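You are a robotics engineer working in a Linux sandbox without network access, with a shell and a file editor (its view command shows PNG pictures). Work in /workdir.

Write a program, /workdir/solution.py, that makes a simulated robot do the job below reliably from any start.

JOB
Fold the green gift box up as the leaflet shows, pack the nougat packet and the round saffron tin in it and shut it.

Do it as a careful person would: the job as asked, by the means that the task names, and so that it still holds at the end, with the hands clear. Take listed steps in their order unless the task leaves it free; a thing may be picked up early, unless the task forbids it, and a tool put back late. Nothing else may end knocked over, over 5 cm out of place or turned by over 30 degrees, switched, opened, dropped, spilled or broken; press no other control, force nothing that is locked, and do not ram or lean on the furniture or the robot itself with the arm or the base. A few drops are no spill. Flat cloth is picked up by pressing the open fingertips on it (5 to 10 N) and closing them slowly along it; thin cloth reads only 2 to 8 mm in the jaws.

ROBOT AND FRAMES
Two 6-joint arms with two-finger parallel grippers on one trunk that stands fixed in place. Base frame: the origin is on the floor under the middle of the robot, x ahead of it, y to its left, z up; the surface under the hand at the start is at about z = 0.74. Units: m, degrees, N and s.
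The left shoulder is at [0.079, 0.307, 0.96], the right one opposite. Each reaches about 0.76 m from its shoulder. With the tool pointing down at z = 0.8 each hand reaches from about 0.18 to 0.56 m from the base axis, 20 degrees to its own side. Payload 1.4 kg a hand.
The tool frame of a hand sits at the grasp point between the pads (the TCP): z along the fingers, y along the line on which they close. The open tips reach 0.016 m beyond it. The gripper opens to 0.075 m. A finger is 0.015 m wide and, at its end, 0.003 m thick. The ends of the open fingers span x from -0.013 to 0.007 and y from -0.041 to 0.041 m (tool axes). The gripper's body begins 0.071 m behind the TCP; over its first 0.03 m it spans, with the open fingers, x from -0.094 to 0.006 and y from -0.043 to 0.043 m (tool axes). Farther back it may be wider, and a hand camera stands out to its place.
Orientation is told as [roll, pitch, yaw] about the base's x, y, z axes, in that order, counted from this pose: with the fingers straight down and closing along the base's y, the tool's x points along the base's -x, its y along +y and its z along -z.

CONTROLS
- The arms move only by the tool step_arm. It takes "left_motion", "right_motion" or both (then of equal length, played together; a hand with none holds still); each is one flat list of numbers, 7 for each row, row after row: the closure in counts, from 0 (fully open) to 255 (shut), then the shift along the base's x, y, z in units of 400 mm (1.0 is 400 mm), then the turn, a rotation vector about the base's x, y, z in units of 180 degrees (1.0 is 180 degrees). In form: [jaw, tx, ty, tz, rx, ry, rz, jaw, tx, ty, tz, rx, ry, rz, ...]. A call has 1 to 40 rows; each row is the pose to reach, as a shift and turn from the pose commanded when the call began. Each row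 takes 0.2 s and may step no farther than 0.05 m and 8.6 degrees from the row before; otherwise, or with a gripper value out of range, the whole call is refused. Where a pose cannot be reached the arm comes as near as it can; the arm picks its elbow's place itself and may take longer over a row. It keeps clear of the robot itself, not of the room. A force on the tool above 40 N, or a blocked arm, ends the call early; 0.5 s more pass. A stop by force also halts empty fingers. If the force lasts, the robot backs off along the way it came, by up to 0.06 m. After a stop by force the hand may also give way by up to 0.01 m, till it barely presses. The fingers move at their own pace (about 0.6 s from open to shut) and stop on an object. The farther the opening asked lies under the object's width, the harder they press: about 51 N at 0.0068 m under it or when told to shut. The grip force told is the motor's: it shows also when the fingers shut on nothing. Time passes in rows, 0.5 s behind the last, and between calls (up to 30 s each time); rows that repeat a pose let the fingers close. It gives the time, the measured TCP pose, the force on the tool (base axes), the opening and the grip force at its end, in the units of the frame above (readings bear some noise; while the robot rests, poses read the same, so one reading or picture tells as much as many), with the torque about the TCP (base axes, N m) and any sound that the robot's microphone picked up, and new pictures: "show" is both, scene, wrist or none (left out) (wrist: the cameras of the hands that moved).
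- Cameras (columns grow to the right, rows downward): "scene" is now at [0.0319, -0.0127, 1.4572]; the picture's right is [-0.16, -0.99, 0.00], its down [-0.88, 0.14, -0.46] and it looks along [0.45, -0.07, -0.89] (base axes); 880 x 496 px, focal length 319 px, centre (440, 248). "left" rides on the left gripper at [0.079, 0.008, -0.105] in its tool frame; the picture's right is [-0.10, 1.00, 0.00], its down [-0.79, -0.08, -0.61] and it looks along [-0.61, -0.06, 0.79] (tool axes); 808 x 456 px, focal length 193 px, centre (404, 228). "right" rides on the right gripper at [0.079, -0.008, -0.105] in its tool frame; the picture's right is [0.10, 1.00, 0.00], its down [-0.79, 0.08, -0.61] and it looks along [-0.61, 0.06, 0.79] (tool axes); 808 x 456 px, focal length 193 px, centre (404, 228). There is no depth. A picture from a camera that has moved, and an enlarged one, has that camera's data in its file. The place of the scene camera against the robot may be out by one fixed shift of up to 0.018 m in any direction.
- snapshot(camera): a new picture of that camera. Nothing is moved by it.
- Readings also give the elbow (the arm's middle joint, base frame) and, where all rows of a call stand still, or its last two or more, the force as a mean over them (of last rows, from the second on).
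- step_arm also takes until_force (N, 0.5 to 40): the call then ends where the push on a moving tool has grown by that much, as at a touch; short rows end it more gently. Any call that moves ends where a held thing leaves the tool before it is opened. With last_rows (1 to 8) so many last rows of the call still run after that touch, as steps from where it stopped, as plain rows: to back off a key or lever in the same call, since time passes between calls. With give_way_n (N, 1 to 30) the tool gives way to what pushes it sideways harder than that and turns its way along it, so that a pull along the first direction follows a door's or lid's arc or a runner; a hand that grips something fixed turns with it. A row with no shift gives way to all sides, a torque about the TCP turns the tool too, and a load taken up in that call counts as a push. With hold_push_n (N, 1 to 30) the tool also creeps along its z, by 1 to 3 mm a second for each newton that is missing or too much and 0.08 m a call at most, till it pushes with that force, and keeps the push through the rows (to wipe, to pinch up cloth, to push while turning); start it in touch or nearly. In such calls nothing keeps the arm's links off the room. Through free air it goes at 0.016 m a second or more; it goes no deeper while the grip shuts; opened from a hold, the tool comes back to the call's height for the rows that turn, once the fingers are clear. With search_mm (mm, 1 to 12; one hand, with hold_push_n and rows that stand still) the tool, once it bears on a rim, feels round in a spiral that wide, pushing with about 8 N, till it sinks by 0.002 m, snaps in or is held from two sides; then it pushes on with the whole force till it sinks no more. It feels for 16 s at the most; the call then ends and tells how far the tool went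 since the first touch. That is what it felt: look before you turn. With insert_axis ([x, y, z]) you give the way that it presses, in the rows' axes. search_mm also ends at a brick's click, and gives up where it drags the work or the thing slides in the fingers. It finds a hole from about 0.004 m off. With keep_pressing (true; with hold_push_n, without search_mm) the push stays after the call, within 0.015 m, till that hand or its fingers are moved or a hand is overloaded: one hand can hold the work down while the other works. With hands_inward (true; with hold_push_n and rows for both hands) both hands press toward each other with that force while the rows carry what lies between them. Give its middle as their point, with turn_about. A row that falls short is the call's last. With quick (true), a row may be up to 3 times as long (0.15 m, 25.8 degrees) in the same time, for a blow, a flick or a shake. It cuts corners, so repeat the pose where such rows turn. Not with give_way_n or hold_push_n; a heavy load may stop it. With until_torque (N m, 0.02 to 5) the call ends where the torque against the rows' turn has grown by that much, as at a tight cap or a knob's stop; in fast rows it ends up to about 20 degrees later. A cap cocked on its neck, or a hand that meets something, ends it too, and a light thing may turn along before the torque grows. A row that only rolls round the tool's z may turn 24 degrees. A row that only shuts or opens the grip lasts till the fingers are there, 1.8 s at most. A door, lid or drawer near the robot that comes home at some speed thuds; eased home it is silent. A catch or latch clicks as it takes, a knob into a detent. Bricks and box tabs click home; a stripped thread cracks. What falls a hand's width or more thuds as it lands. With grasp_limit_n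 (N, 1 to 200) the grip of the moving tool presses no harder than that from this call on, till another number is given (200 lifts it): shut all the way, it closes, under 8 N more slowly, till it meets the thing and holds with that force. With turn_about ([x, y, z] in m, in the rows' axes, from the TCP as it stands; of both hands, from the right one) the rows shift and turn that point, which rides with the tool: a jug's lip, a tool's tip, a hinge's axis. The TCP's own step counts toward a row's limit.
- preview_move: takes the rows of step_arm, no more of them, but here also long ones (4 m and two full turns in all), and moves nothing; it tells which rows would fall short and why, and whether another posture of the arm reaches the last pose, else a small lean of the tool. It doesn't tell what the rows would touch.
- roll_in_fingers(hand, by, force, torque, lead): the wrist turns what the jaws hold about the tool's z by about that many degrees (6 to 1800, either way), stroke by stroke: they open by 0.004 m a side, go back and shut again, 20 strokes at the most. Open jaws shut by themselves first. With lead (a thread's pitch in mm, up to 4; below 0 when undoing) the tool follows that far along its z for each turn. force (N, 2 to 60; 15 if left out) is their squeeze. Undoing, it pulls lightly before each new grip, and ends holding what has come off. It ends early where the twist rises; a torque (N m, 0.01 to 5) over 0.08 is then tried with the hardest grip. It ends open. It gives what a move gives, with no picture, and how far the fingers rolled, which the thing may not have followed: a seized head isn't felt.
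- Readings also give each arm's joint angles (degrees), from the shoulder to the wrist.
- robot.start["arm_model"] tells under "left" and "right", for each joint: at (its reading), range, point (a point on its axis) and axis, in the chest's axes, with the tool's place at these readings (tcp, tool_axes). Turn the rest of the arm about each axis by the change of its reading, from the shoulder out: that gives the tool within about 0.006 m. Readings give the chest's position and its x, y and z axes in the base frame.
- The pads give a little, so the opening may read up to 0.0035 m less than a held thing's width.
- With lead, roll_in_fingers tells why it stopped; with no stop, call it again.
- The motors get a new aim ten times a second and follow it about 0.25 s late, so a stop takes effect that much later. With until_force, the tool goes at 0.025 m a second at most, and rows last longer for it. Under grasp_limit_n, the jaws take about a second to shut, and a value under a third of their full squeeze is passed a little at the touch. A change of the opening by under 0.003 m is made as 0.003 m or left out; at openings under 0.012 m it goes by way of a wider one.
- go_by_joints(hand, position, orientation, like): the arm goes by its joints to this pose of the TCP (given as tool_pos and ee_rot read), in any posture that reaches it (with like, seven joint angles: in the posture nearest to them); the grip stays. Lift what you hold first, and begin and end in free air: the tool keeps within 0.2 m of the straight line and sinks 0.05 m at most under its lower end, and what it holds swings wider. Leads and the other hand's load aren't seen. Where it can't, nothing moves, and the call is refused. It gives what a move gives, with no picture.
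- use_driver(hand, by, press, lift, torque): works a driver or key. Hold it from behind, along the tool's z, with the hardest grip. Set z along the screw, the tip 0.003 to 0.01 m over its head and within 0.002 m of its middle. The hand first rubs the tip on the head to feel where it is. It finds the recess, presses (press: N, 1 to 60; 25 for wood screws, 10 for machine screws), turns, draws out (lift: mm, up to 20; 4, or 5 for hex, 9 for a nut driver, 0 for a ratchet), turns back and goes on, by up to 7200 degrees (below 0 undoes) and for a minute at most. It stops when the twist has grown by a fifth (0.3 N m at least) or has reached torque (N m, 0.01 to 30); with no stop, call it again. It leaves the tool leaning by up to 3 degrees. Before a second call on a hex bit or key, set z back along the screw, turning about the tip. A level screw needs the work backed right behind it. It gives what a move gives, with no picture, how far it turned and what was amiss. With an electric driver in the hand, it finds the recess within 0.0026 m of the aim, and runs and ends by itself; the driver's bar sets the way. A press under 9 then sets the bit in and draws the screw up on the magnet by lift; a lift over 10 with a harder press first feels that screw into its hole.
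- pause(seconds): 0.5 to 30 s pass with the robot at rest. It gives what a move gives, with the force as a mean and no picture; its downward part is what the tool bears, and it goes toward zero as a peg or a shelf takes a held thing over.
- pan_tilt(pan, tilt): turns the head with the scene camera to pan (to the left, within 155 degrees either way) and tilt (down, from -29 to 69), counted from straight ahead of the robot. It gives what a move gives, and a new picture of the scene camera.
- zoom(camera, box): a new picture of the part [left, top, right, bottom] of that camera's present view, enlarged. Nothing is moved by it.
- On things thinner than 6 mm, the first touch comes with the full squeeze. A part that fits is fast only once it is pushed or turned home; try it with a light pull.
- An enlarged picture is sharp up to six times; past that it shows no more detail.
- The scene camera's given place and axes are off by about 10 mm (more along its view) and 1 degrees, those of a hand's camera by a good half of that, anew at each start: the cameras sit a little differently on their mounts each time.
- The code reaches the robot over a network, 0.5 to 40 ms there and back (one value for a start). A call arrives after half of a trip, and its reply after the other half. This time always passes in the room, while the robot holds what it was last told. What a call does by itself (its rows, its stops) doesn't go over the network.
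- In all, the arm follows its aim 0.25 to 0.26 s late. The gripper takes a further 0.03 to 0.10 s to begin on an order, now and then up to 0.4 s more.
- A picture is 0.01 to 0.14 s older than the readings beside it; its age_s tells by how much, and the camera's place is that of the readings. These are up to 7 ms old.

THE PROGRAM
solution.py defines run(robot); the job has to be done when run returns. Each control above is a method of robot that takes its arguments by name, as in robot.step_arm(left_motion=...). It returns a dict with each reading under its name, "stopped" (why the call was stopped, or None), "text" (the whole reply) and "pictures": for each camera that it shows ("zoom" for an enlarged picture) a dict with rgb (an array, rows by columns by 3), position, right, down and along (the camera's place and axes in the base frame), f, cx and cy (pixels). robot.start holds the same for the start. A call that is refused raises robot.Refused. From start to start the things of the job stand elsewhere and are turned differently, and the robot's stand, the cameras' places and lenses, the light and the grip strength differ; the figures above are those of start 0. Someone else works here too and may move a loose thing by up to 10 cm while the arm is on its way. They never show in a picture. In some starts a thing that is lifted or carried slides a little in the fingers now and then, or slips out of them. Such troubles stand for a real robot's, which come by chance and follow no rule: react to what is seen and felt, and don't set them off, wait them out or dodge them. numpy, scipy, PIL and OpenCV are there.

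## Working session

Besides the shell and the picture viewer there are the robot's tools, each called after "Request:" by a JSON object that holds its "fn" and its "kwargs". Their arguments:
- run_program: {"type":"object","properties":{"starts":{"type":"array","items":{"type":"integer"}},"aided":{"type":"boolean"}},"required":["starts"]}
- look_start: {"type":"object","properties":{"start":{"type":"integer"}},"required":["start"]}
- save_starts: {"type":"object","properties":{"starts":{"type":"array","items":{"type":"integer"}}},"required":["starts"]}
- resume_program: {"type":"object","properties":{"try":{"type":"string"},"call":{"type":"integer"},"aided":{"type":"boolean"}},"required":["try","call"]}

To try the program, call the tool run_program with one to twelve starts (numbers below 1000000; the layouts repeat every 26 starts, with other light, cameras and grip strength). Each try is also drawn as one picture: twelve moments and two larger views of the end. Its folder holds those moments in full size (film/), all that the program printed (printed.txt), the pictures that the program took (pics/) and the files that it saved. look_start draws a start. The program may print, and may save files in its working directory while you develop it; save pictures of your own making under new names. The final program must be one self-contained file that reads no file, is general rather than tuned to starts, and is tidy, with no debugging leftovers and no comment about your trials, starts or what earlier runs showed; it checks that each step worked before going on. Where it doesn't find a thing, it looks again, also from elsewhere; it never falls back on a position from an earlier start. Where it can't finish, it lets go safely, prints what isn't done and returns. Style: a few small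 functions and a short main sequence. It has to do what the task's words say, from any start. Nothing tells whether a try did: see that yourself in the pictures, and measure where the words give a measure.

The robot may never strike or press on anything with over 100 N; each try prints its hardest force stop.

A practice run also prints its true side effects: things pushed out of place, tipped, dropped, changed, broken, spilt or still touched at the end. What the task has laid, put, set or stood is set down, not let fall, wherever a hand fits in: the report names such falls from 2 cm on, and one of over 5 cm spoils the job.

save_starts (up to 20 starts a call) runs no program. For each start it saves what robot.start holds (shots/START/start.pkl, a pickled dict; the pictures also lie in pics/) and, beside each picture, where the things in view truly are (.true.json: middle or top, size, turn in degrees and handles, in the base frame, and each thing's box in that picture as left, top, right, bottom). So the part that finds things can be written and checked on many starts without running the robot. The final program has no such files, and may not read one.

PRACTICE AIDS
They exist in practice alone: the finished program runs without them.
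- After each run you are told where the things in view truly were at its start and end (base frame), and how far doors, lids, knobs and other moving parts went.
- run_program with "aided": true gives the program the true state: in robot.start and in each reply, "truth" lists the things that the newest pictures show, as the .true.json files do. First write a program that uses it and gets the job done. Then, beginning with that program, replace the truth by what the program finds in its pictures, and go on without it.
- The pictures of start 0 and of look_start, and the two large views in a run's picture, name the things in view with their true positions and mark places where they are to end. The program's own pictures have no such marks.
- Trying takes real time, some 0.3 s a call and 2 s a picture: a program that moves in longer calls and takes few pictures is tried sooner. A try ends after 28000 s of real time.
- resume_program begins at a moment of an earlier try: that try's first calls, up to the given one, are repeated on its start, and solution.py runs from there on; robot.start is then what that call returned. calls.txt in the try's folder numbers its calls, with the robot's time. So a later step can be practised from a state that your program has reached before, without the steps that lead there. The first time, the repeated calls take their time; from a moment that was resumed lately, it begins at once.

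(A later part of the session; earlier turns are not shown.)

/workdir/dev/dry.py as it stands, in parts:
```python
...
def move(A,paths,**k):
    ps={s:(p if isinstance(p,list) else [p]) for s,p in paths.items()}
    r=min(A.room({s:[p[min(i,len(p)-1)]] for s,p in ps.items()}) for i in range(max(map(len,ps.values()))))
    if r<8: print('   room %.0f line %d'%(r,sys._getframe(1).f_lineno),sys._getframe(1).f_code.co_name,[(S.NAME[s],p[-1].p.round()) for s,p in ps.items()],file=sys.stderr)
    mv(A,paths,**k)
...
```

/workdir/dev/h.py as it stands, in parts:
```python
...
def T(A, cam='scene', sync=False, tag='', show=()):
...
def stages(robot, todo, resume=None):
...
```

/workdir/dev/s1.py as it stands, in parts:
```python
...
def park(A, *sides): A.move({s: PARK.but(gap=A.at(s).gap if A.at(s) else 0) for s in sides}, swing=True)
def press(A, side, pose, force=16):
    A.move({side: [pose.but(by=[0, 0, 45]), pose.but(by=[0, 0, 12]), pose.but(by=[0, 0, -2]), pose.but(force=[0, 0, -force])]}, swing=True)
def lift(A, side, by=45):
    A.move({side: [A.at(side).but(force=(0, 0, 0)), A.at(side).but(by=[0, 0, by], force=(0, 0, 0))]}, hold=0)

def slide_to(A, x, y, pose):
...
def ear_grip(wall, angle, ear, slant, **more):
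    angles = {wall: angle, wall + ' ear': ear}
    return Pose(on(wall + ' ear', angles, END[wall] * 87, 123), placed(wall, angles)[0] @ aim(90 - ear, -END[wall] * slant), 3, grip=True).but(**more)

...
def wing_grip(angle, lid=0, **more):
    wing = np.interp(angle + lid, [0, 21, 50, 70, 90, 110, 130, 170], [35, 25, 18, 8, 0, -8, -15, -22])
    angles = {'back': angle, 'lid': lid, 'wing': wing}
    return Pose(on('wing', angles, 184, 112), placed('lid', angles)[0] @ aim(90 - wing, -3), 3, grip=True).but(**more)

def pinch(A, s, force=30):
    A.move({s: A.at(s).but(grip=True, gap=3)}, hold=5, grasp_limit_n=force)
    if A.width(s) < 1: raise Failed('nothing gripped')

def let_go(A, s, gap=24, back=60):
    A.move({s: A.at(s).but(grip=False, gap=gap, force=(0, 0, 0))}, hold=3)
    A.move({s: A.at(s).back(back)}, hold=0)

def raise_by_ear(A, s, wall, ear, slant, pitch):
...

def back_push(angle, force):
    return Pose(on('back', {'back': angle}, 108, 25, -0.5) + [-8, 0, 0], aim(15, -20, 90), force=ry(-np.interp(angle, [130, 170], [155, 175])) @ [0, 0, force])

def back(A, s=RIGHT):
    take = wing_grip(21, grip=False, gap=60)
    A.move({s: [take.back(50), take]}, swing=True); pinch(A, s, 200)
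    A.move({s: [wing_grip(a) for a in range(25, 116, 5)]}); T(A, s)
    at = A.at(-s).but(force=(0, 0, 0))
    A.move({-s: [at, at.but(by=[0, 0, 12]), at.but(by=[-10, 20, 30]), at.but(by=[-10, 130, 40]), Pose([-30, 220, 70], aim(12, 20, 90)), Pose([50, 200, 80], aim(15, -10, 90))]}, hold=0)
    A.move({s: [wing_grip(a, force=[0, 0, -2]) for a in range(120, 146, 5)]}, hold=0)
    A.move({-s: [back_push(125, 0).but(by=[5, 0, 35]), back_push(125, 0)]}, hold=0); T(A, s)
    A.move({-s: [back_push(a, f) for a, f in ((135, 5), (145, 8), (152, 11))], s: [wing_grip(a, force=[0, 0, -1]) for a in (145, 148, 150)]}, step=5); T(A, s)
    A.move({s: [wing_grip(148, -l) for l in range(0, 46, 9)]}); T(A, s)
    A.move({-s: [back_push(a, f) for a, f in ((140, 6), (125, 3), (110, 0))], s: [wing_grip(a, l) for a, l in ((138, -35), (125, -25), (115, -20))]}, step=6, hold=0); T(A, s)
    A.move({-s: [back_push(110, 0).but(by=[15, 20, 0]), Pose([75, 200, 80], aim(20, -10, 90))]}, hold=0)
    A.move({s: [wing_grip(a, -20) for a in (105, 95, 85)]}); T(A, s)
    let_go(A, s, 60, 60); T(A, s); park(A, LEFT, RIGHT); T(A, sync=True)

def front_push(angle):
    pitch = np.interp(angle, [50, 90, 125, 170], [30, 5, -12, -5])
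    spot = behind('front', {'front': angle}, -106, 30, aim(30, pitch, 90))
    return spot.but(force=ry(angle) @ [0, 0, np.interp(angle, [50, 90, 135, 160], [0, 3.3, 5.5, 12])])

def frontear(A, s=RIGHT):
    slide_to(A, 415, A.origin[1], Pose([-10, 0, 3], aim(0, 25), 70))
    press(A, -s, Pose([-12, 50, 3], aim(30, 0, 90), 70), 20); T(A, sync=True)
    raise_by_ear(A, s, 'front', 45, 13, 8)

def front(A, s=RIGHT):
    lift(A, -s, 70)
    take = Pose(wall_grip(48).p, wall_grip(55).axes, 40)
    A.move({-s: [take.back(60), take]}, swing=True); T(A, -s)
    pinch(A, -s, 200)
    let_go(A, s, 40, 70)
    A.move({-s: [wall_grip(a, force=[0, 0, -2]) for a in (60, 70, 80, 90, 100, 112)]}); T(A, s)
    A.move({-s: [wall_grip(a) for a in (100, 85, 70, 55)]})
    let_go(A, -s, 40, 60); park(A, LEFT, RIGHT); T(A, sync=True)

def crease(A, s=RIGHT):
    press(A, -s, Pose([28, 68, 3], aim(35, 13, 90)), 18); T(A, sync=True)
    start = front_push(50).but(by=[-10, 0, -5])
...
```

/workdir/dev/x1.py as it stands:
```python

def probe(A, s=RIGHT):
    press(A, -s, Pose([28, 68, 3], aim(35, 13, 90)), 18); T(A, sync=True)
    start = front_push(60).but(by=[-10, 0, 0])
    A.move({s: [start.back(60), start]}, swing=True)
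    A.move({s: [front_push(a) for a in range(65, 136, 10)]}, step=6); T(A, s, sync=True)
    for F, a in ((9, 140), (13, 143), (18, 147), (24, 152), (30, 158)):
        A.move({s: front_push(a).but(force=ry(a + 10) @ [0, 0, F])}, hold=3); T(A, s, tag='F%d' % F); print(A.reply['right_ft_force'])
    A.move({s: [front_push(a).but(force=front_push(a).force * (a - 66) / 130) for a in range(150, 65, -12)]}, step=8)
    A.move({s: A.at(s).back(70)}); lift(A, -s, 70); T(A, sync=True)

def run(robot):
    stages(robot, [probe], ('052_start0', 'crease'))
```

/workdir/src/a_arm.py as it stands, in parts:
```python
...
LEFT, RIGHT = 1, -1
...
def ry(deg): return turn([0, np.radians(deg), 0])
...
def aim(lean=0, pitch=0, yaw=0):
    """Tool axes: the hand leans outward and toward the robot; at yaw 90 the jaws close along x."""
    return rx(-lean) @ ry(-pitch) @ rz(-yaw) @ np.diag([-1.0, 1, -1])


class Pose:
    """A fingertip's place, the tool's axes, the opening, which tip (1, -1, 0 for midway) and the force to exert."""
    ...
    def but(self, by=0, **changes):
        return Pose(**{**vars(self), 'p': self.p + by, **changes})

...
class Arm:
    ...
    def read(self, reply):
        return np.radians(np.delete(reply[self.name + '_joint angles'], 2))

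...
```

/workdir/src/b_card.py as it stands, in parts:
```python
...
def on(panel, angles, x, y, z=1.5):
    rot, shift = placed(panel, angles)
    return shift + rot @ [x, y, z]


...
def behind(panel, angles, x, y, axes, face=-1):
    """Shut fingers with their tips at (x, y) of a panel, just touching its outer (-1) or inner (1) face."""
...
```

```bash
cd /workdir; ls runs | tail -8; ls pics | head -50; ls runs/056_start0 runs/056_start0/pics | head -70; cat dev/vis0.py dev/cal2.py dev/e3.py
```

```text
049_start0
050_start0
051_start0
052_start0
053_start0
054_start0
055_start0
056_start0
a.png
leaf.png
rect.png
starts.png
runs/056_start0:
calls.txt
film
film.png
pics
printed.txt
probe.pkl
solution.py

runs/056_start0/pics:
155_zoom.json
155_zoom.png
157_zoom.json
157_zoom.png
160_right.json
160_right.png
162_right.json
162_right.png
165_right.json
165_right.png
167_right.json
167_right.png
169_right.json
169_right.png
171_right.json
171_right.png
176_zoom.json
176_zoom.png
import numpy as np, cv2
from scipy.optimize import least_squares
from scipy.ndimage import map_coordinates, gaussian_filter
HALF = np.array([(-105.5,0),(-106.5,4.5),(-110,9),(-116,11),(-116,91.5),(-114.5,91.5),(-112,118),(-99,144),(-62,144),(-58.8,141),(-58.3,152),(-58.3,155),(-54.5,155),(-51,218.5),
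  (51,218.5),(54.5,155),(58.3,155),(58.3,152),(58.8,141),(62,144),(99,144),(112,118),(114.5,91.5),(116,91.5),(116,83.5),(119,83.5),(121.8,93.6),(128.7,105),(138.7,115.3),(151.5,124.7),(166,133.1),(203.3,133.1),(220.3,83.5),(227.5,83.5),(227.5,78),(259,78),(267,76.4),(274,71.5),(279,64.5),(280.5,56.5),(280.5,0)])/1000
OUT = np.vstack([HALF[:-1], (HALF[1:]*[1,-1])[::-1]])
def samples(poly, ds=0.004):
    P=[];N=[];I=[]
    for i,(a,b) in enumerate(zip(poly,np.roll(poly,-1,0))):
        L=np.linalg.norm(b-a)
        if L<0.006: continue
        n=max(1,int(L/ds)); t=(np.arange(n)+.5)/n; d=(b-a)/L
        P+=list(a+t[:,None]*(b-a)); N+=[[-d[1],d[0]]]*n; I+=[i]*n
    return np.array(P),np.array(N),np.array(I)
SP,SN,SI=samples(OUT)
def greenness(rgb):
    f=cv2.GaussianBlur(rgb.astype(np.float32),(0,0),0.7)
    return (f[...,1]-f[...,0])/(f[...,1]+f[...,0]+12)
def pj(C,R,f,cx,cy,X):
    q=(X-C)@R; z=np.maximum(q[...,2],1e-3)
    return np.stack([cx+f*q[...,0]/z,cy+f*q[...,1]/z],-1)
def fit_cam(c,origin,expv,free_f=False,draw=None):
    C0=np.array(c['position'])-origin; R0=np.array([c['right'],c['down'],c['along']]).T
    U,_,V=np.linalg.svd(R0); R0=U@V
    g=greenness(c['rgb']); red=cv2.GaussianBlur(c['rgb'][...,0].astype(np.float32),(0,0),0.6)
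    gm=np.clip(g/0.12,0,1); tb=(g<0.05)&(red>70)
    H,W=g.shape; x=np.zeros(7)
    cam=lambda x:(C0+x[:3],expv(x[3:6])@R0,c['f']*(1+x[6]*free_f),c['cx'],c['cy'])
    for rng in [30,20,12,8,5,3,3,2]:
        C=cam(x)[0]; facing=((C[:2]-SP)*SN).sum(1)>0
        X=np.c_[SP,np.where(facing,0.0,0.003)]
        u=pj(*cam(x),X); t=pj(*cam(x),X+np.c_[SN[:,1],-SN[:,0],0*SN[:,0]]*1e-4)-u
        n=np.c_[-t[:,1],t[:,0]]; n/=np.linalg.norm(n,axis=1)[:,None]+1e-12
        o=pj(*cam(x),X+np.c_[SN,0*SN[:,0]]*1e-4)-u; n*=np.sign((n*o).sum(1))[:,None]
        s=np.arange(-rng-3,rng+3.01,0.5); Q=u[:,None]+s[None,:,None]*n[:,None]
        S=lambda im:map_coordinates(im,[Q[...,1]-.5,Q[...,0]-.5],order=1,cval=0)
        G=S(gm);T=S(tb.astype('f'));Rd=S(red)
        gr=Rd[:,7:-5]-Rd[:,5:-7]
        sc=gr*G[:,:-12]*T[:,12:]*np.exp(-0.5*(s[6:-6]/rng)**2)
        k=np.clip(sc.argmax(1),1,gr.shape[1]-2); i=np.arange(len(k))
        a,b,d=gr[i,k-1],gr[i,k],gr[i,k+1]; off=s[6:-6][k]+0.5*np.clip(0.5*(a-d)/np.minimum(a-2*b+d,-1e-3),-1,1)
        ok=(sc[i,k]>10)&(u[:,0]>3)&(u[:,0]<W-3)&(u[:,1]>3)&(u[:,1]<H-3)&((X-C)@cam(x)[1][:,2]>0.02)
        tgt=u+off[:,None]*n
        res=lambda x:np.r_[((pj(*cam(x),X[ok])-tgt[ok])*n[ok]).sum(1),x[:3]/0.01*rng/8,x[3:6]/0.08*rng/8,x[6]/0.02]
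        r=least_squares(res,x,loss='cauchy',f_scale=max(0.4,rng/6),x_scale=0.01); x=r.x
    e=r.fun[:-7]; scale=np.abs((o*n).sum(1))[ok]/1e-4
    if draw is not None:
        im=cv2.resize(c['rgb'][...,::-1],None,fx=2,fy=2)
        for p,k in zip(pj(*cam(x),X),ok): cv2.circle(im,(int(p[0]*2),int(p[1]*2)),1,(0,0,255) if k else (255,0,0),-1)
        cv2.imwrite(draw,im)
    return dict(C=cam(x)[0]+origin,R=cam(x)[1],x=x,n=ok.sum(),med=np.median(np.abs(e)),idx=np.nonzero(ok)[0],emm=-e/scale*1000,scale=scale)
import pickle,sys,numpy as np
sys.path.insert(0,'dev'); from lib1 import *
from scipy.optimize import least_squares
D=pickle.load(open('/tmp/cal.pkl','rb'))
st=pickle.load(open('shots/0/start.pkl','rb'))
def grav(K,q):
    p,R,J,P=K.fk(q); A=J[3:].T
    hand=p+R@[-0.04,0,-0.11]
    ms=[(1,1.47,(P[1]+P[2])/2),(2,0.98,(P[2]+P[3])/2),(3,0.47,(P[3]+P[4])/2),(4,0.4,P[5]),(5,0.7,hand)]
    return np.array([sum(A[j]@np.cross(c-P[j],[0,0,-9.81*m]) for k,m,c in ms if k>=j) for j in range(6)])
for d in sorted({F['d'] for F in D}):
  for h in HANDS:
    K=Kin(st,h); S=[F for F in D if F['d']==d and F['h']==h]
    for F in S:
        c=F['c']; F['Rc']=F['Rt'].T@np.array([c['right'],c['down'],c['along']]).T; F['tc']=F['Rt'].T@(c['position']-F['p']); F['g']=grav(K,F['q']); F['s']=np.tanh(np.degrees(F['qc']-F['q'])/0.4)
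    Rc=Rot.from_matrix([F['Rc'] for F in S]).mean().as_matrix(); tc=np.mean([F['tc'] for F in S],0)
    print(d,h,tc,np.std([F['tc'] for F in S],0))
    for name,mask in [('off',[1,0,0,0]),('off+flex',[1,1,0,0]),('off+flex+bl',[1,1,1,0]),('off+flex+bl+dir',[1,1,1,1])]:
        def res(x,pr=False):
            e=[]
            for F in S:
                q=F['q']+np.radians(x[:6]+mask[1]*x[6:12]*F['g']+mask[2]*x[12:18]*np.tanh(F['g']/0.05)+mask[3]*x[24:30]*F['s'])
                p0,R0_,_,_=K.fk(F['q']); p,R,_,_=K.fk(q); p=p+F['p']-p0; R=R@R0_.T@F['Rt']
                e.append(np.r_[(p+R@(tc+x[18:21]/1000)-F['C'])*1000,np.degrees(rotv(R@expv(np.radians(x[21:24]))@Rc@F['R'].T))*4])
            if pr: return np.array(e)
            return np.r_[np.ravel(e),x[:18]/3,x[18:21]/10,x[21:]/2]
        r=least_squares(res,np.zeros(30)); e=res(r.x,1)
        print('  ',name,'rms mm',e[:,:3].std(0).round(2),'deg',(e[:,3:].std(0)/4).round(2),'\n      off',r.x[:6].round(2),*(['flex',r.x[6:12].round(2)] if mask[1] else []),*(['bl',r.x[12:18].round(2)] if mask[2] else []),*(['dir',r.x[24:].round(2)] if mask[3] else []),'cam',r.x[18:24].round(1))
print(np.array([F['g'] for F in S]).round(2)[:6])
def run(robot):
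    A = Arms(robot); rng = np.random.default_rng(1)
    b = [t for t in robot.start['truth'] if t['name'] == 'green gift box'][0]['centre'] if 'truth' in robot.start else [0.345, 0.05]
    A.go(left=([0.25,0.35,0.95], rpy(), 255), right=([0.25,-0.35,0.95], rpy(), 255), joint=True, quiet=True)
    robot.pan_tilt(pan=np.degrees(np.arctan2(b[1], b[0])), tilt=62)
    A.log.append((None, robot.snapshot(camera='scene')))
    for h, sg in (('left', 1), ('right', -1)):
        n = 0
        while n < 16:
            p = np.array([b[0] + rng.uniform(-0.12, 0.12), b[1] + sg * rng.uniform(-0.05, 0.2), rng.uniform(0.83, 0.92)])
            R = RX(-sg * rng.uniform(-10, 45)) @ RY(rng.uniform(-35, 20)) @ RZ(-sg * rng.uniform(-40, 130)) @ R0
            q, e = A.K[h].ik(p, R, A.q[h])
            if e > 1e-4 or (np.abs(q - A.K[h].rng.T) < 0.1).any(): continue
            cam = p + R @ [0.079, 0, -0.105]; v = np.array([b[0] + 0.03, b[1], 0.74]) - cam
            if v @ R @ [-0.4, 0, 0.9] < 0.75 * np.linalg.norm(v): continue
            n += 1
            A.go(**{h: (p, R, 255)}, joint=True, quiet=True, show='wrist')
            for k in range(2):
                dq = np.radians(rng.choice([-4, 4], 6)) * [1, .7, .7, 1, 1, 1]
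                p2, R2 = A.K[h].fk(np.clip(q + dq, A.K[h].rng[:,0]+.02, A.K[h].rng[:,1]-.02))[:2]
                if p2[2] > 0.79: A.go(**{h: (p2, R2, 255)}, joint=True, quiet=True, step=0.02)
        A.go(**{h: ([0.25, sg*0.35, 0.95], rpy(), 255)}, joint=True, quiet=True)
    pickle.dump(A.log, open('log.pkl', 'wb'))
```

View /workdir/start0/pics/000_scene.png

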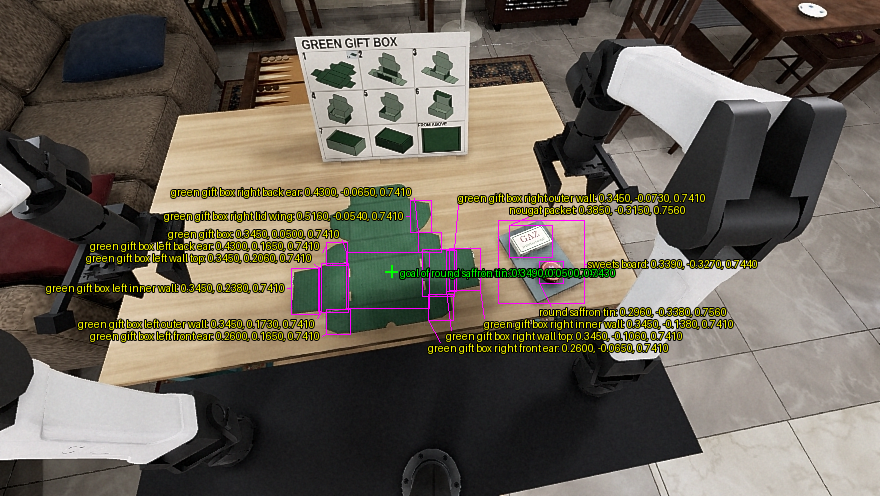

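View /workdir/pics/leaf.png

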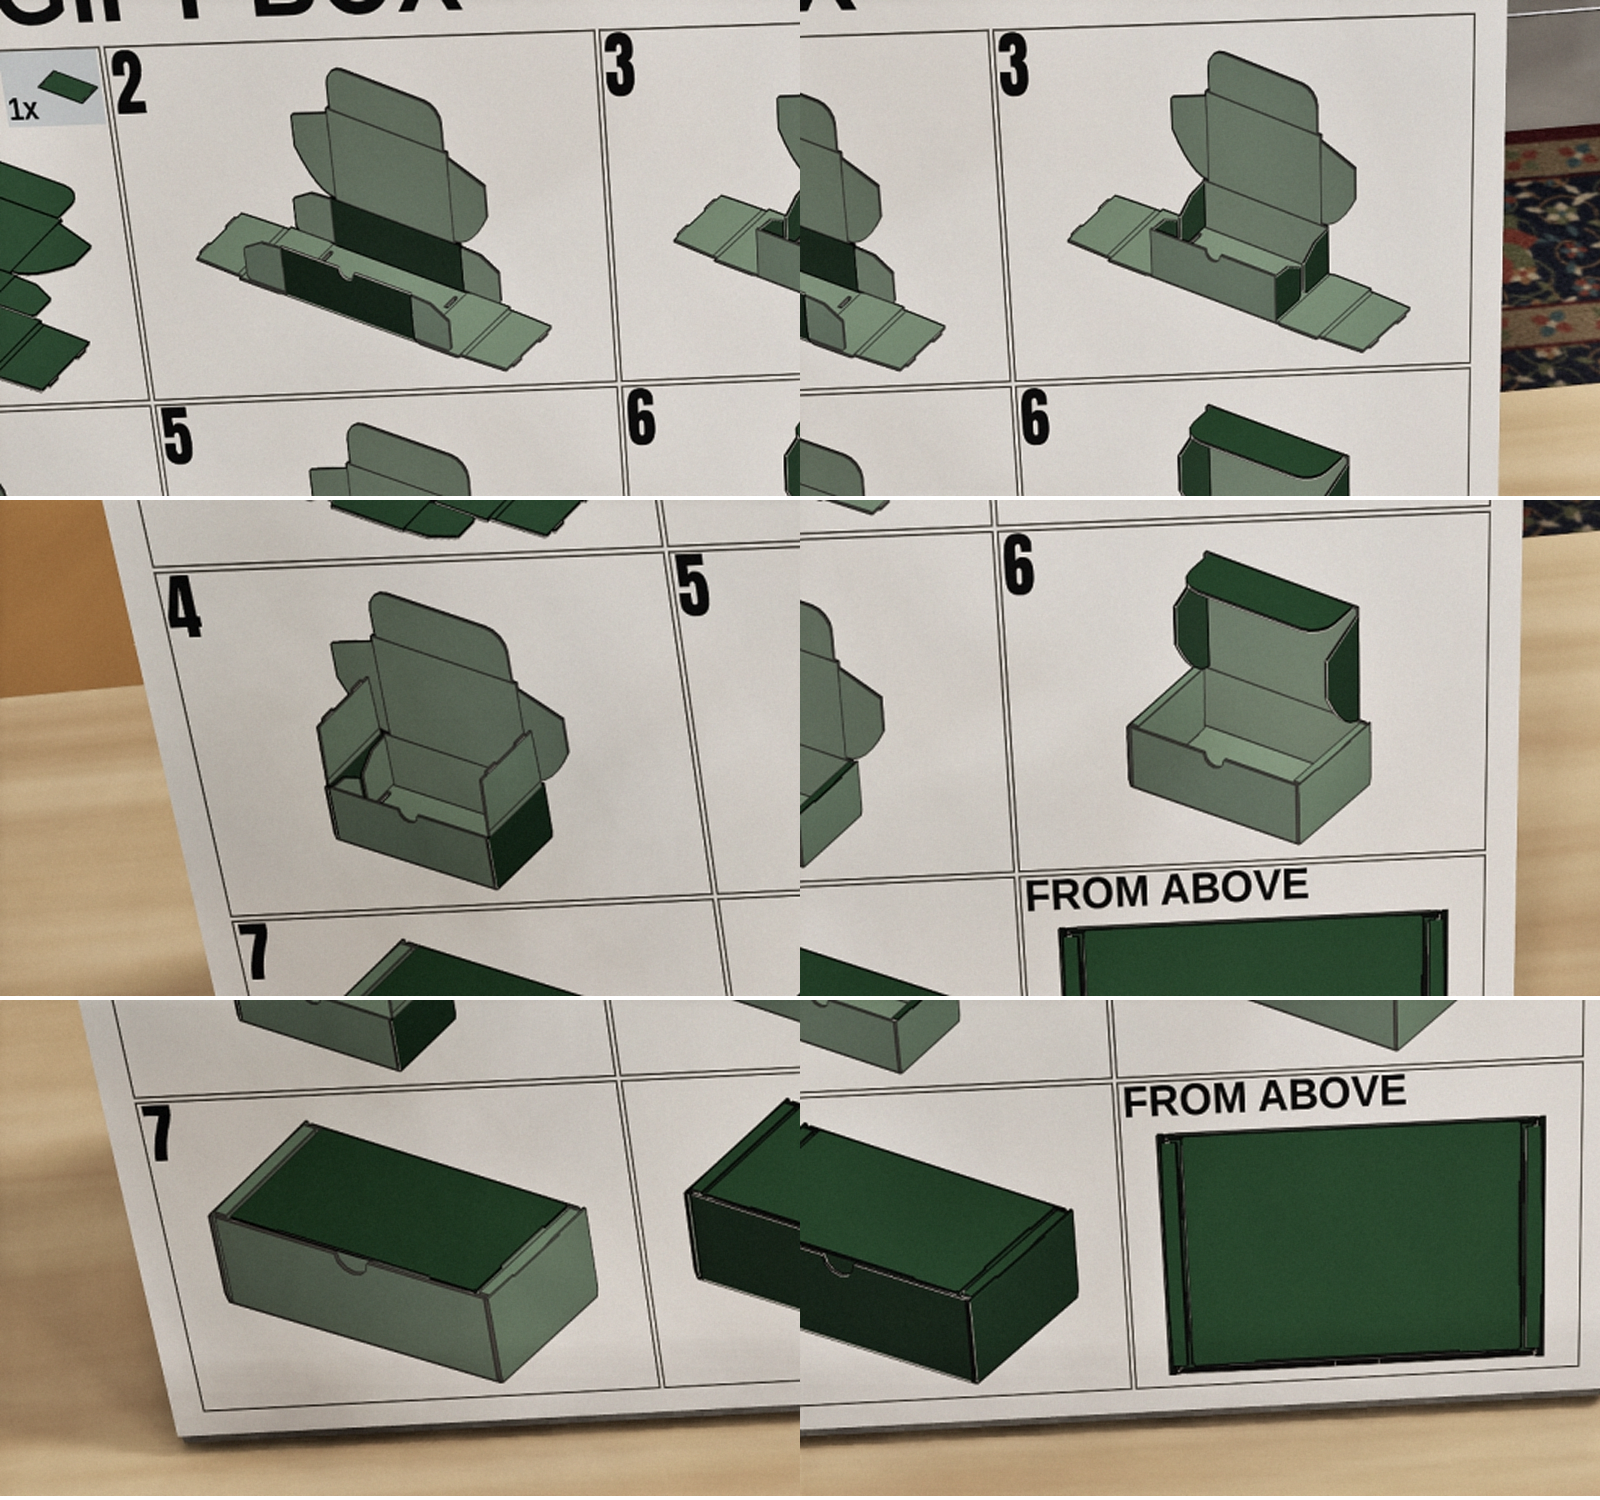

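```bash
cd /workdir; cat runs/055_start0/printed.txt | tail -40; echo; cat runs/056_start0/printed.txt; echo;  cat runs/052_start0/printed.txt
```

```text
T44  BW=101 L=16 RBE=21 RLW=-7 ROW=-2 RWT=2 box [1. 0. 2.] 1.0 tilt 0 | l[-10.   7.  -2.] w0 r[11.  4.  6.] w2
T48  BW=136 L=10 LBE=-2 RLW=-16 box [-13.   8.   1.] 3.0 tilt 0 | l[-4.  2.  0.] w0 r[-4. -1.  5.] w2
T50  BW=142 L=9 LBE=-9 RBE=-9 RLW=-16 box [-13.   9.   1.] 4.0 tilt 0 | l[-0.  3.  4.] w0 r[-4. -1.  5.] w2
T52  BW=138 L=-32 LBE=-6 RBE=-9 box [-19.   9.   2.] 8.0 tilt 0 | l[-2.  2.  3.] w0 r[-1. -2.  7.] w2
T54  BW=104 L=-9 RBE=-3 RLW=4 box [-22.   6.   2.] 7.0 tilt 0 | l[-1.  1. -2.] w0 r[-1. -3.  3.] w2
T57  L=-9 RBE=-3 RLW=7 box [-4. 14.  3.] -3.0 tilt 1 | l[-2.  2. -2.] w0 r[ 2. -1.  0.] w2
T60  L=-9 RBE=-3 box [-4. 14.  1.] -3.0 tilt 0 | l[-2.  2. -1.] w0 r[-0. -1. -4.] w60
T62  RBE=-3 box [-4. 14.  1.] -3.0 tilt 0 | l[ 0.  1. -1.] w0 r[ 1. -1. -2.] w60
== back ends at call 62
T66  BW=74 L=-10 RBE=-3 box [-16.   0.   1.] -4.0 tilt 0 | l[-1.  1. -0.] w70 r[-0. -0. -1.] w60
T70  BW=73 L=-10 RBE=-3 box [-12.  -1.   1.] -3.0 tilt 0 | l[ 4.  4. -1.] w70 r[ 0. -1. -0.] w60
T74  BW=73 L=-10 RBE=-3 box [ 3. -4.  1.] -1.0 tilt 0 | l[ 4.  4. -0.] w70 r[ 0. -1.  0.] w60
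T77  BW=73 L=-10 RBE=-3 box [0. 0. 1.] 0.0 tilt 0 | l[-6.  1. -1.] w70 r[ 1. -1.  1.] w60
T81 up BW=73 RBE=-3 RFE=17 box [0. 0. 1.] 0.0 tilt 0 | l[-6.  1. -1.] w70 r[ 1. -5. -3.] w70
T83  BW=73 RBE=-3 RFE=18 box [0. 1. 1.] -1.0 tilt 0 | l[-6.  2. -2.] w70 r[-4.  1. -3.] w40
T86  BW=73 RFE=46 box [-1.  0.  1.] 0.0 tilt 0 | l[-6.  2. -2.] w70 r[ 0. -1.  0.] w2
T88  BW=73 FW=47 RBE=-3 RFE=46 box [0. 0. 1.] 0.0 tilt 0 | l[-6.  2. -1.] w70 r[-1.  2. -4.] w2
== frontear ends at call 88
T91  BW=73 FW=44 RBE=-3 RFE=44 box [0. 3. 4.] 2.0 tilt 3 | l[-1.  2. -0.] w40 r[1. 0. 1.] w2
T96  BW=73 FW=106 RBE=-3 RFE=24 ROW=-6 RWT=3 box [22. -7.  5.] 0.0 tilt 2 | l[15. -4. -4.] w2 r[-1.  1. -1.] w41
T101  RBE=-3 RFE=24 box [-5.  3.  1.] 0.0 tilt 0 | l[-1. -0. -2.] w40 r[ 0.  2. -1.] w41
== front ends at call 101
T103  BW=73 FW=53 L=-10 RBE=-3 box [1. 0. 1.] 0.0 tilt 0 | l[-8.  1. -1.] w0 r[ 1.  2. -1.] w41
T106  BW=72 FW=103 L=-10 RBE=-3 RFE=23 ROW=-4 box [ 6. -2.  3.] 4.0 tilt 1 | l[-8.  1. -1.] w0 r[ 2.  4. -1.] w0
T108  BW=72 FW=110 L=-10 LOW=2 RBE=-3 RFE=23 ROW=-7 box [ 6. -2.  4.] 4.0 tilt 2 | l[-8.  1. -1.] w0 r[-8.  5.  6.] w0
T110  BW=72 FW=116 LOW=2 RBE=-3 RFE=22 ROW=-9 RWT=7 box [ 6. -2.  5.] 4.0 tilt 2 | l[-8.  1. -1.] w0 r[-19.   4.   6.] w0
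T112  BW=72 FW=116 L=-10 RFE=3 box [18. -3.  1.] 11.0 tilt 0 | l[-6.  2. -2.] w0 r[-20.  16. -19.] w0
T116  BW=72 FW=65 L=-10 RFE=12 box [26. -4.  1.] 16.0 tilt 0 | l[ 2. -1. -0.] w0 r[-0.  2. -4.] w0
== crease ends at call 116

T123  BW=73 FW=70 L=7 LBE=-6 RFE=10 box [0. 0. 1.] 0.0 tilt 0 | l[-8.  4. -2.] w0 r[ 2.  0. -2.] w0
T126  BW=73 FW=136 L=7 LBE=-6 LFE=-3 RBE=-3 RFE=-2 box [1. 0. 1.] 0.0 tilt 0 | l[-8.  4. -2.] w0 r[ 4.  1. -3.] w0
T128 F9 BW=73 FW=142 L=7 LBE=-6 LFE=-14 RBE=-3 RFE=-16 box [0. 0. 1.] 0.0 tilt 0 | l[-8.  4. -1.] w0 r[ 2.  2. -5.] w0
[-5.9, -1.2, 8.6]
T130 F13 BW=73 FW=146 L=7 LBE=-6 LFE=-27 RBE=-3 RFE=-27 box [0. 0. 1.] 0.0 tilt 0 | l[-8.  4. -2.] w0 r[ 2.  2. -7.] w0
[-4.8, -0.8, 12.0]
T132 F18 BW=72 FW=159 LBE=-6 LFE=-70 RBE=-3 RFE=-70 box [0. 0. 1.] 0.0 tilt 0 | l[-8.  4. -2.] w0 r[  6.   2. -14.] w0
[-5.8, 1.0, 14.5]
T134 F24 BW=72 FW=161 LBE=-6 LFE=-79 RBE=-3 RFE=-79 box [0. 0. 1.] 0.0 tilt 0 | l[-8.  4. -2.] w0 r[  3.   3. -15.] w0
[-4.3, 0.0, 23.5]
T136 F30 BW=72 FW=162 LBE=-6 LFE=-79 RBE=-3 RFE=-79 box [0. 0. 1.] 0.0 tilt 0 | l[-8.  4. -2.] w0 r[ -2.   3. -13.] w0
[-4.2, -0.2, 27.9]
T140  BW=72 FW=95 L=7 LBE=-6 LFE=-43 RFE=-43 box [1. 0. 1.] 0.0 tilt 0 | l[2. 2. 1.] w0 r[ 0. -1. -3.] w0
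== probe ends at call 140

T43  BW=20 RBE=21 RLW=26 box [1. 0. 1.] 0.0 tilt 0 | l[-10.   6.  -3.] w0 r[ 1. -1. -4.] w2
T45  BW=99 L=18 RBE=21 RLW=-8 box [0. 0. 2.] 0.0 tilt 0 | l[-10.   6.  -3.] w0 r[10. -1.  6.] w2
T48  L=12 RLW=-16 box [-14.   3.   1.] 4.0 tilt 0 | l[-1. -1. -2.] w0 r[-3. -2.  8.] w2
T50  BW=135 L=12 RLW=-16 box [-14.   3.   1.] 4.0 tilt 0 | l[-3.  2. -1.] w0 r[-3. -2.  8.] w2
T52  BW=145 L=2 LBE=-16 RBE=-17 RLW=-18 back wall@[19.  8. 18.] box [-13.   5.   1.] 5.0 tilt 0 right back ear@[  34. -106.   23.] | l[ 2.  4. 15.] w0 r[-1. -2. 18.] w2
T58  L=8 LBE=-6 RBE=-3 box [-9.  2.  1.] 1.0 tilt 0 | l[-2.  1.  0.] w0 r[ 0. -1. -1.] w50
T60  LBE=-6 RBE=-3 box [0. 0. 1.] 0.0 tilt 0 | l[-2. -1. -1.] w0 r[ 2.  1. -1.] w50
== back ends at call 60
T64  BW=74 L=7 LBE=-6 RBE=-3 box [-13.  -1.   1.] -1.0 tilt 0 | l[ 3. -1. -1.] w70 r[2. 1. 1.] w50
T68  BW=74 L=7 LBE=-6 RBE=-3 box [-2. -3.  1.] 1.0 tilt 0 | l[2. 4. 0.] w70 r[2. 0. 2.] w50
T71  BW=74 L=7 LBE=-6 RBE=-3 box [0. 0. 1.] 0.0 tilt 0 | l[-6.  2. -2.] w70 r[2. 0. 3.] w50
T75 up BW=74 LBE=-6 RFE=18 box [0. 0. 1.] 0.0 tilt 0 | l[-6.  2. -2.] w70 r[ 1. -6. -2.] w71
T77  BW=74 LBE=-6 RFE=8 box [0. 1. 1.] -1.0 tilt 0 | l[-6.  2. -1.] w70 r[-4.  1. -0.] w39
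T85 up BW=74 LBE=-6 RFE=31 box [0. 0. 1.] 0.0 tilt 0 | l[-6.  2. -1.] w70 r[ -0. -10.   1.] w70
T87  BW=74 LBE=-6 RFE=23 box [0. 0. 1.] 0.0 tilt 0 | l[-7.  2. -1.] w70 r[-4.  1. -0.] w39
T90  BW=74 LBE=-6 RFE=45 box [0. 0. 1.] 0.0 tilt 0 | l[-7.  2. -1.] w70 r[ 2. -1.  1.] w2
T92  BW=74 FW=46 LBE=-6 RBE=-3 RFE=46 box [0. 0. 1.] 0.0 tilt 0 | l[-7.  2. -2.] w70 r[-1.  2. -4.] w2
== frontear ends at call 92
T95  BW=74 FW=44 RBE=-3 RFE=44 box [0. 3. 4.] 1.0 tilt 3 | l[ 1.  2. -0.] w40 r[-0.  1.  0.] w2
T100  BW=74 FW=106 LBE=-6 RBE=-3 RFE=24 ROW=-5 RWT=3 box [23. -6.  5.] 0.0 tilt 2 | l[15. -4. -4.] w2 r[0. 0. 3.] w40
T105  LBE=-6 RBE=-3 RFE=24 box [-6.  2.  1.] 0.0 tilt 0 | l[-4. -1. -2.] w40 r[ 0. -1.  0.] w40
== front ends at call 105
T107  BW=73 FW=53 L=7 LBE=-6 RBE=-3 box [1. 0. 1.] 0.0 tilt 0 | l[-8.  2. -2.] w0 r[ 0.  1. -1.] w40
T109  BW=73 FW=53 L=7 LBE=-6 RFE=24 box [0. 0. 1.] 0.0 tilt 0 | l[-8.  2. -2.] w0 r[-2.  1. -0.] w0
T111  BW=73 FW=92 L=7 LBE=-6 RFE=24 box [ 3. -1.  2.] 2.0 tilt 0 | l[-8.  2. -2.] w0 r[ 9.  4. -1.] w0
T113  BW=73 FW=109 L=7 LBE=-6 LOW=2 RBE=-3 RFE=23 ROW=-6 box [ 4. -2.  4.] 3.0 tilt 2 | l[-7.  2. -1.] w0 r[-4.  5.  2.] w0
T115  BW=73 FW=114 L=7 LBE=-6 LOW=2 RBE=-3 RFE=22 ROW=-8 box [ 4. -1.  5.] 3.0 tilt 2 | l[-7.  2. -1.] w0 r[-18.   4.  12.] w0
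T117  BW=73 FW=134 LBE=-6 RBE=-3 box [ 4. -1.  1.] 3.0 tilt 0 | l[-7.  3. -2.] w0 r[-25.   6.   0.] w0
T121  BW=73 FW=70 L=7 LBE=-6 RFE=10 box [ 9. -3.  1.] 6.0 tilt 0 | l[ 2. -3. -0.] w0 r[ 2.  0. -2.] w0
== crease ends at call 121
```

```bash
cd /workdir; python3 - <<'E'
s=open('dev/s1.py').read()
i=s.index('def back_push')
s=s[:i]+'''def back_push(angle, force):
    return Pose(on('back', {'back': angle}, 106, 25, -0.5), aim(15, -20, 90), force=ry(-np.interp(angle, [130, 160], [155, 172])) @ [0, 0, force])

def back(A, s=RIGHT):
    take = wing_grip(21, grip=False, gap=60)
    A.move({s: [take.back(50), take]}, swing=True); pinch(A, s, 200)
    A.move({s: [wing_grip(a) for a in range(25, 116, 5)]}); T(A, s)
    at = A.at(-s).but(force=(0, 0, 0))
    A.move({-s: [at, at.but(by=[0, 0, 12]), at.but(by=[-10, 20, 30]), at.but(by=[-10, 130, 40]), Pose([-30, 220, 70], aim(12, 20, 90)), Pose([50, 200, 80], aim(15, -10, 90))]}, hold=0)
    A.move({s: [wing_grip(a, force=[0, 0, -2]) for a in range(120, 146, 5)]}, hold=0)
    A.move({-s: back_push(125, 0).but(by=[5, 0, 35])}); T(A, s, sync=True)
    A.move({-s: [back_push(a, f) for a, f in ((130, 0), (138, 5), (145, 10), (152, 16), (160, 22))], s: [wing_grip(a, l) for a, l in ((142, 0), (143, -3), (147, -9), (153, -16), (160, -24))]}, step=5); T(A, s)
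    A.move({s: [wing_grip(160, -l) for l in range(30, 61, 10)]}); T(A, s)
    A.move({-s: [back_push(a, f) for a, f in ((150, 12), (140, 6), (125, 3), (110, 0))], s: [wing_grip(a, l) for a, l in ((150, -50), (140, -40), (127, -30), (115, -28))]}, step=6, hold=0); T(A, s)
    A.move({-s: [back_push(110, 0).but(by=[15, 20, 0]), Pose([75, 200, 80], aim(20, -10, 90))]}, hold=0)
    A.move({s: [wing_grip(a, -28) for a in (105, 97)]}); T(A, s)
    let_go(A, s, 60, 60); T(A, s); park(A, LEFT, RIGHT); T(A, sync=True)

def front_push(angle):
    pitch = np.interp(angle, [50, 90, 125, 170], [30, 5, -12, -5])
    spot = behind('front', {'front': angle}, np.interp(angle, [25, 60], [-101, -106]), 30, aim(30, pitch, 90))
    force = np.interp(angle, [25, 50, 90, 135, 147, 160], [0, 1.5, 3.3, 6, 14, 22])
    return spot.but(force=ry(angle + np.interp(angle, [120, 150], [0, 10])) @ [0, 0, force])

def frontear(A, s=RIGHT):
    slide_to(A, 415, A.origin[1], Pose([-10, 0, 3], aim(0, 25), 70))
    press(A, -s, Pose([-12, 50, 3], aim(30, 0, 90), 70), 20); T(A, sync=True)
    raise_by_ear(A, s, 'front', 45, 13, 8)
    A.move({s: [ear_grip('front', a, 45, 13) for a in range(42, 23, -6)]})
    let_go(A, s, 30, 50); lift(A, -s, 40); T(A, s, sync=True)

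def front(A, s=RIGHT):
    press(A, -s, Pose([28, 68, 3], aim(35, 13, 90)), 18); T(A, sync=True)
    start = front_push(25).but(by=[-18, 0, 0])
    A.move({s: [start.back(60), start]}, swing=True); T(A, s)
    A.move({s: [front_push(a) for a in range(25, 106, 10)]}, step=7); T(A, s)
    A.move({s: [front_push(a).but(force=(0, 0, 0)) for a in (90, 75, 60, 50)]}, hold=0)
    A.move({s: A.at(s).back(50)}, hold=0); T(A, s, sync=True)
    flatten = [behind('front ear', {'front': w, 'front ear': e}, -88, 130, aim(20, 0, 90), 1) for w, e in ((62, 50), (58, 20), (55, 0), (52, -22))]
    A.move({s: [flatten[0].back(55), *flatten]}); T(A, s)
    A.move({s: [flatten[2], flatten[1].back(55)]}, hold=0); T(A, s, sync=True)

def crease(A, s=RIGHT):
    start = front_push(50).but(by=[-10, 0, 0], force=(0, 0, 0))
    A.move({s: [start.back(60), start]}, swing=True)
    A.move({s: [front_push(a) for a in (*range(55, 136, 10), 141, 147, 153, 160)]}, step=7, hold=3); T(A, s)
    A.move({s: [front_push(a).but(force=front_push(a).force * (a - 85) / 130) for a in range(150, 84, -13)]}, step=8)
    A.move({s: A.at(s).back(70)}); lift(A, -s, 70); T(A, sync=True)
'''
open('dev/s1.py','w').write(s)
open('dev/x1.py','w').write('''
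def run(robot):
    stages(robot, [back, frontear, front, crease], ('049_start0', 'backear'))
''')
E
./b.sh src/a_arm.py src/b_card.py dev/h.py dev/s1.py dev/s2.py dev/x1.py; python3 dev/dry.py; python3 dev/dry.py 130 200 250
```

```text
[345, 50, 740.0]
   room 3 line 471 front [('right', array([-123.,   30.,    2.]))]
ok
[390, 130.0, 740.0]
   room 3 line 471 front [('right', array([-123.,   30.,    2.]))]
ok
[390, 200.0, 740.0]
   room 3 line 471 front [('right', array([-123.,   30.,    2.]))]
   room -99 line 482 crease [('right', array([-12.,  30.,  23.]))]
FAIL the right hand cannot reach [-32.  30.  45.] [('crease', 482), ('move', 12)]
[390, 250.0, 740.0]
   room -99 line 442 back [('right', array([171., 109.,  59.]))]
FAIL the right hand cannot reach [170. 118.  63.] [('back', 442), ('move', 12)]
```

```bash
cd /workdir; sed -i 's/    A.move({s: \[start.back(60), start\]}, swing=True); T(A, s)\n    A.move({s: \[front_push(a) for a in range(25/XX/' dev/s1.py; python3 - <<'E'
s=open('/workdir/dev/s1.py').read()
s=s.replace('''by=[-18, 0, 0])
    A.move({s: [start.back(60), start]}''','''by=[-18, 0, 4])
    A.move({s: [start.but(by=[-8, 15, 50]), start]}''')
open('/workdir/dev/s1.py','w').write(s)
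E
./b.sh src/a_arm.py src/b_card.py dev/h.py dev/s1.py dev/s2.py dev/x1.py; python3 dev/dry.py
```

```text
[345, 50, 740.0]
ok
```

Request:
{"fn": "resume_program", "kwargs": {"try": "049_start0", "call": 40, "aided": true}}

```text
start 0: the program ran to its end; ended at 244 s after 77 calls; force stops 0; side effects: gift box is still touched; picture: runs/057_start0/film.png
truly, at the start (base frame, m): green gift box middle [0.345, 0.05, 0.741], turned -90.0 degrees; nougat packet middle [0.385, -0.315, 0.756], turned -75.0 degrees; green gift box inside top [0.349, 0.05, 0.743], turned -90.0 degrees; round saffron tin middle [0.296, -0.338, 0.756], turned -75.0 degrees; sweets board middle [0.339, -0.327, 0.744], turned -75.0 degrees; green gift box left inner wall middle [0.345, 0.238, 0.741], turned to 0.0 degrees (shut 90.0, open 0.0); green gift box left wall top middle [0.345, 0.206, 0.741], turned to 0.0 degrees (shut 90.0, open 0.0); green gift box right inner wall middle [0.345, -0.138, 0.741], turned to 0.0 degrees (shut 90.0, open 0.0); green gift box left outer wall middle [0.345, 0.173, 0.741], turned to -0.0 degrees (shut 90.0, open 0.0); green gift box right wall top middle [0.345, -0.106, 0.741], turned to 0.0 degrees (shut 90.0, open 0.0); green gift box left front ear middle [0.26, 0.165, 0.741], turned to -0.0 degrees (shut 90.0, open 0.0); green gift box right outer wall middle [0.345, -0.073, 0.741], turned to -0.0 degrees (shut 90.0, open 0.0); green gift box left back ear middle [0.43, 0.165, 0.741], turned to 0.0 degrees (shut 90.0, open 0.0); green gift box right back ear middle [0.43, -0.065, 0.741], turned to 0.0 degrees (shut 90.0, open 0.0); green gift box right front ear middle [0.26, -0.065, 0.741], turned to -0.0 degrees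 (shut 90.0, open 0.0); green gift box right lid wing middle [0.516, -0.054, 0.741], turned to 0.0 degrees (shut 90.0, open 0.0)
truly, at the end (base frame, m): green gift box middle [0.448, 0.141, 0.741], turned -74.0 degrees; nougat packet middle [0.385, -0.315, 0.756], turned -75.0 degrees; green gift box inside top [0.452, 0.143, 0.743], turned -74.0 degrees; green gift box left outer wall middle [0.413, 0.259, 0.742], turned to 0.1 degrees (shut 90.0, open 0.0); green gift box front wall middle [0.367, 0.118, 0.752], turned to 20.9 degrees (shut 90.0, open 0.0); green gift box left back ear middle [0.482, 0.271, 0.767], turned to -13.1 degrees (shut 90.0, open 0.0); green gift box left wall top middle [0.404, 0.291, 0.742], turned to 0.4 degrees (shut 90.0, open 0.0); green gift box right front ear middle [0.403, 0.009, 0.757], turned to 13.8 degrees (shut 90.0, open 0.0); green gift box back wall middle [0.51, 0.16, 0.77], turned to 74.4 degrees (shut 90.0, open 0.0); green gift box left front ear middle [0.336, 0.228, 0.752], turned to 1.1 degrees (shut 90.0, open 0.0); green gift box left inner wall middle [0.395, 0.322, 0.742], turned to 0.0 degrees (shut 90.0, open 0.0); green gift box left lid wing middle [0.518, 0.27, 0.845], turned to 0.0 degrees (shut 90.0, open 0.0); green gift box right outer wall middle [0.482, 0.023, 0.741], turned to -0.0 degrees (shut 90.0, open 0.0); green gift box lid middle [0.546, 0.17, 0.844], turned to -18.2 degrees (shut 90.0, open 0.0); green gift box right wall top middle [0.492, -0.008, 0.742], turned to 0.9 degrees (shut 90.0, open 0.0); green gift box right inner wall middle [0.501, -0.039, 0.742], turned to 0.7 degrees (shut 90.0, open 0.0)
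truly, parts that move: green gift box left inner wall turns from 90 (shut) to 0 (open) degrees: 0 at the start, 0 to 0 on the way, 0 at the end; green gift box left wall top turns from 90 (shut) to 0 (open) degrees: 0 at the start, 0 to 0.4 on the way, 0.4 at the end; green gift box right inner wall turns from 90 (shut) to 0 (open) degrees: 0 at the start, 0 to 0.7 on the way, 0.7 at the end; green gift box left outer wall turns from 90 (shut) to 0 (open) degrees: -0 at the start, -0 to 0.7 on the way, 0.1 at the end; green gift box right wall top turns from 90 (shut) to 0 (open) degrees: 0 at the start, 0 to 1.2 on the way, 0.9 at the end; green gift box left front ear turns from 90 (shut) to 0 (open) degrees: -0 at the start, -0 to 1.3 on the way, 1.1 at the end; green gift box right outer wall turns from 90 (shut) to 0 (open) degrees: -0 at the start, -1.7 to 0.1 on the way, -0 at the end; green gift box left back ear turns from 90 (shut) to 0 (open) degrees: 0 at the start, -30.5 to 0 on the way, -13.1 at the end
145 L=-6 LBE=-15 RBE=-15 RLW=-14 box [-2.  3.  1.] 2.0 tilt 0 | l[1. 2. 6.] w0 r[ 3. -2. 10.] w2
T52  BW=150 L=-45 LBE=-30 RBE=-31 RLW=-4 box [-2.  3.  1.] 2.0 tilt 0 | l[-1.  2.  3.] w0 r[ 3. -3. 10.] w2
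T54  BW=108 L=-19 LBE=-13 RBE=-6 box [-10.   2.   2.] 0.0 tilt 0 | l[ 4.  0. -1.] w0 r[-2. -2.  5.] w2
T57  BW=88 L=-18 LBE=-13 RBE=-6 RLW=7 box [-9.  1.  3.] 0.0 tilt 1 | l[-3.  2. -2.] w0 r[ 2. -2.  3.] w2
T60  L=-18 LBE=-13 RBE=-6 box [-10.   1.   1.] 0.0 tilt 0 | l[-3.  2. -1.] w0 r[ 0. -1. -3.] w60
T62  LBE=-13 RBE=-6 box [-10.   1.   1.] 0.0 tilt 0 | l[ 0.  0. -2.] w0 r[ 0. -1. -2.] w60
== back ends at call 62
T66  BW=74 L=-18 LBE=-13 RBE=-6 box [-31.   3.   1.] 0.0 tilt 0 | l[-1.  1. -1.] w70 r[ 1. -0. -1.] w60
T70  BW=74 L=-18 LBE=-13 RBE=-6 box [-20.   2.   1.] -1.0 tilt 0 | l[ 2. -0. -2.] w70 r[ 1. -1. -0.] w60
T74  BW=74 L=-18 LBE=-13 RBE=-6 box [-5.  1.  1.] -2.0 tilt 0 | l[ 4.  2. -0.] w70 r[ 1. -1.  1.] w60
T77  BW=74 L=-18 LBE=-13 RBE=-6 box [0. 0. 1.] 0.0 tilt 0 | l[-6.  1. -1.] w70 r[ 1. -1.  1.] w60
T81 up BW=74 LBE=-13 RBE=-6 RFE=17 box [0. 0. 1.] 0.0 tilt 0 | l[-6.  1. -1.] w70 r[ 1. -6. -3.] w71
T83  BW=74 LBE=-13 RBE=-6 RFE=7 box [0. 1. 1.] -1.0 tilt 0 | l[-6.  1. -1.] w70 r[-3. -1.  1.] w40
T91 up BW=74 LBE=-13 RBE=-6 RFE=29 box [0. 0. 1.] 0.0 tilt 0 | l[-5.  2. -1.] w70 r[ 2. -8.  1.] w71
T93  BW=74 LBE=-13 RFE=22 box [0. 0. 1.] 0.0 tilt 0 | l[-6.  2. -1.] w70 r[-5.  1. -1.] w39
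T96  BW=74 LBE=-13 RFE=45 box [0. 0. 1.] 0.0 tilt 0 | l[-6.  2. -1.] w70 r[ 1. -0.  1.] w2
T98  BW=74 FW=46 LBE=-13 RBE=-6 RFE=46 box [0. 0. 1.] 0.0 tilt 0 | l[-5.  2. -1.] w70 r[-0.  2. -4.] w2
T103  BW=74 FW=20 L=-18 LBE=-13 RFE=23 box [0. 0. 1.] 0.0 tilt 0 | l[ 1.  0. -1.] w70 r[-1.  2. -2.] w30
== frontear ends at call 103
T105  BW=74 FW=20 LBE=-13 RFE=23 box [0. 0. 1.] 0.0 tilt 0 | l[-8.  0. -1.] w0 r[-1.  2. -2.] w30
T107  BW=74 FW=17 L=-18 LBE=-13 RFE=19 box [0. 0. 1.] 0.0 tilt 0 | l[-8.  0. -2.] w0 r[-3.  2.  0.] w0
T109  BW=74 FW=50 L=-18 LBE=-13 RFE=19 box [38.  2.  1.] 19.0 tilt 0 | l[-3.  7. -1.] w0 r[ -2.  25. -15.] w0
T112  BW=74 FW=23 L=-18 LBE=-13 RBE=-6 RFE=19 box [38.  2.  1.] 19.0 tilt 0 | l[-1.  7. -1.] w0 r[ 1. -0. -1.] w0
T114  BW=74 FW=21 LBE=-13 RFE=4 box [0. 0. 1.] 0.0 tilt 0 | l[-1.  7. -1.] w0 r[ 2.  2. -1.] w0
T116  BW=74 FW=21 LBE=-13 RFE=14 box [0. 0. 1.] 0.0 tilt 0 | l[-1.  7. -1.] w0 r[-0. -2. -2.] w0
== front ends at call 116
FAILED the right hand cannot reach [-36.  30.  47.] [('crease', 482), ('move', 202), ('plan', 182)]
```

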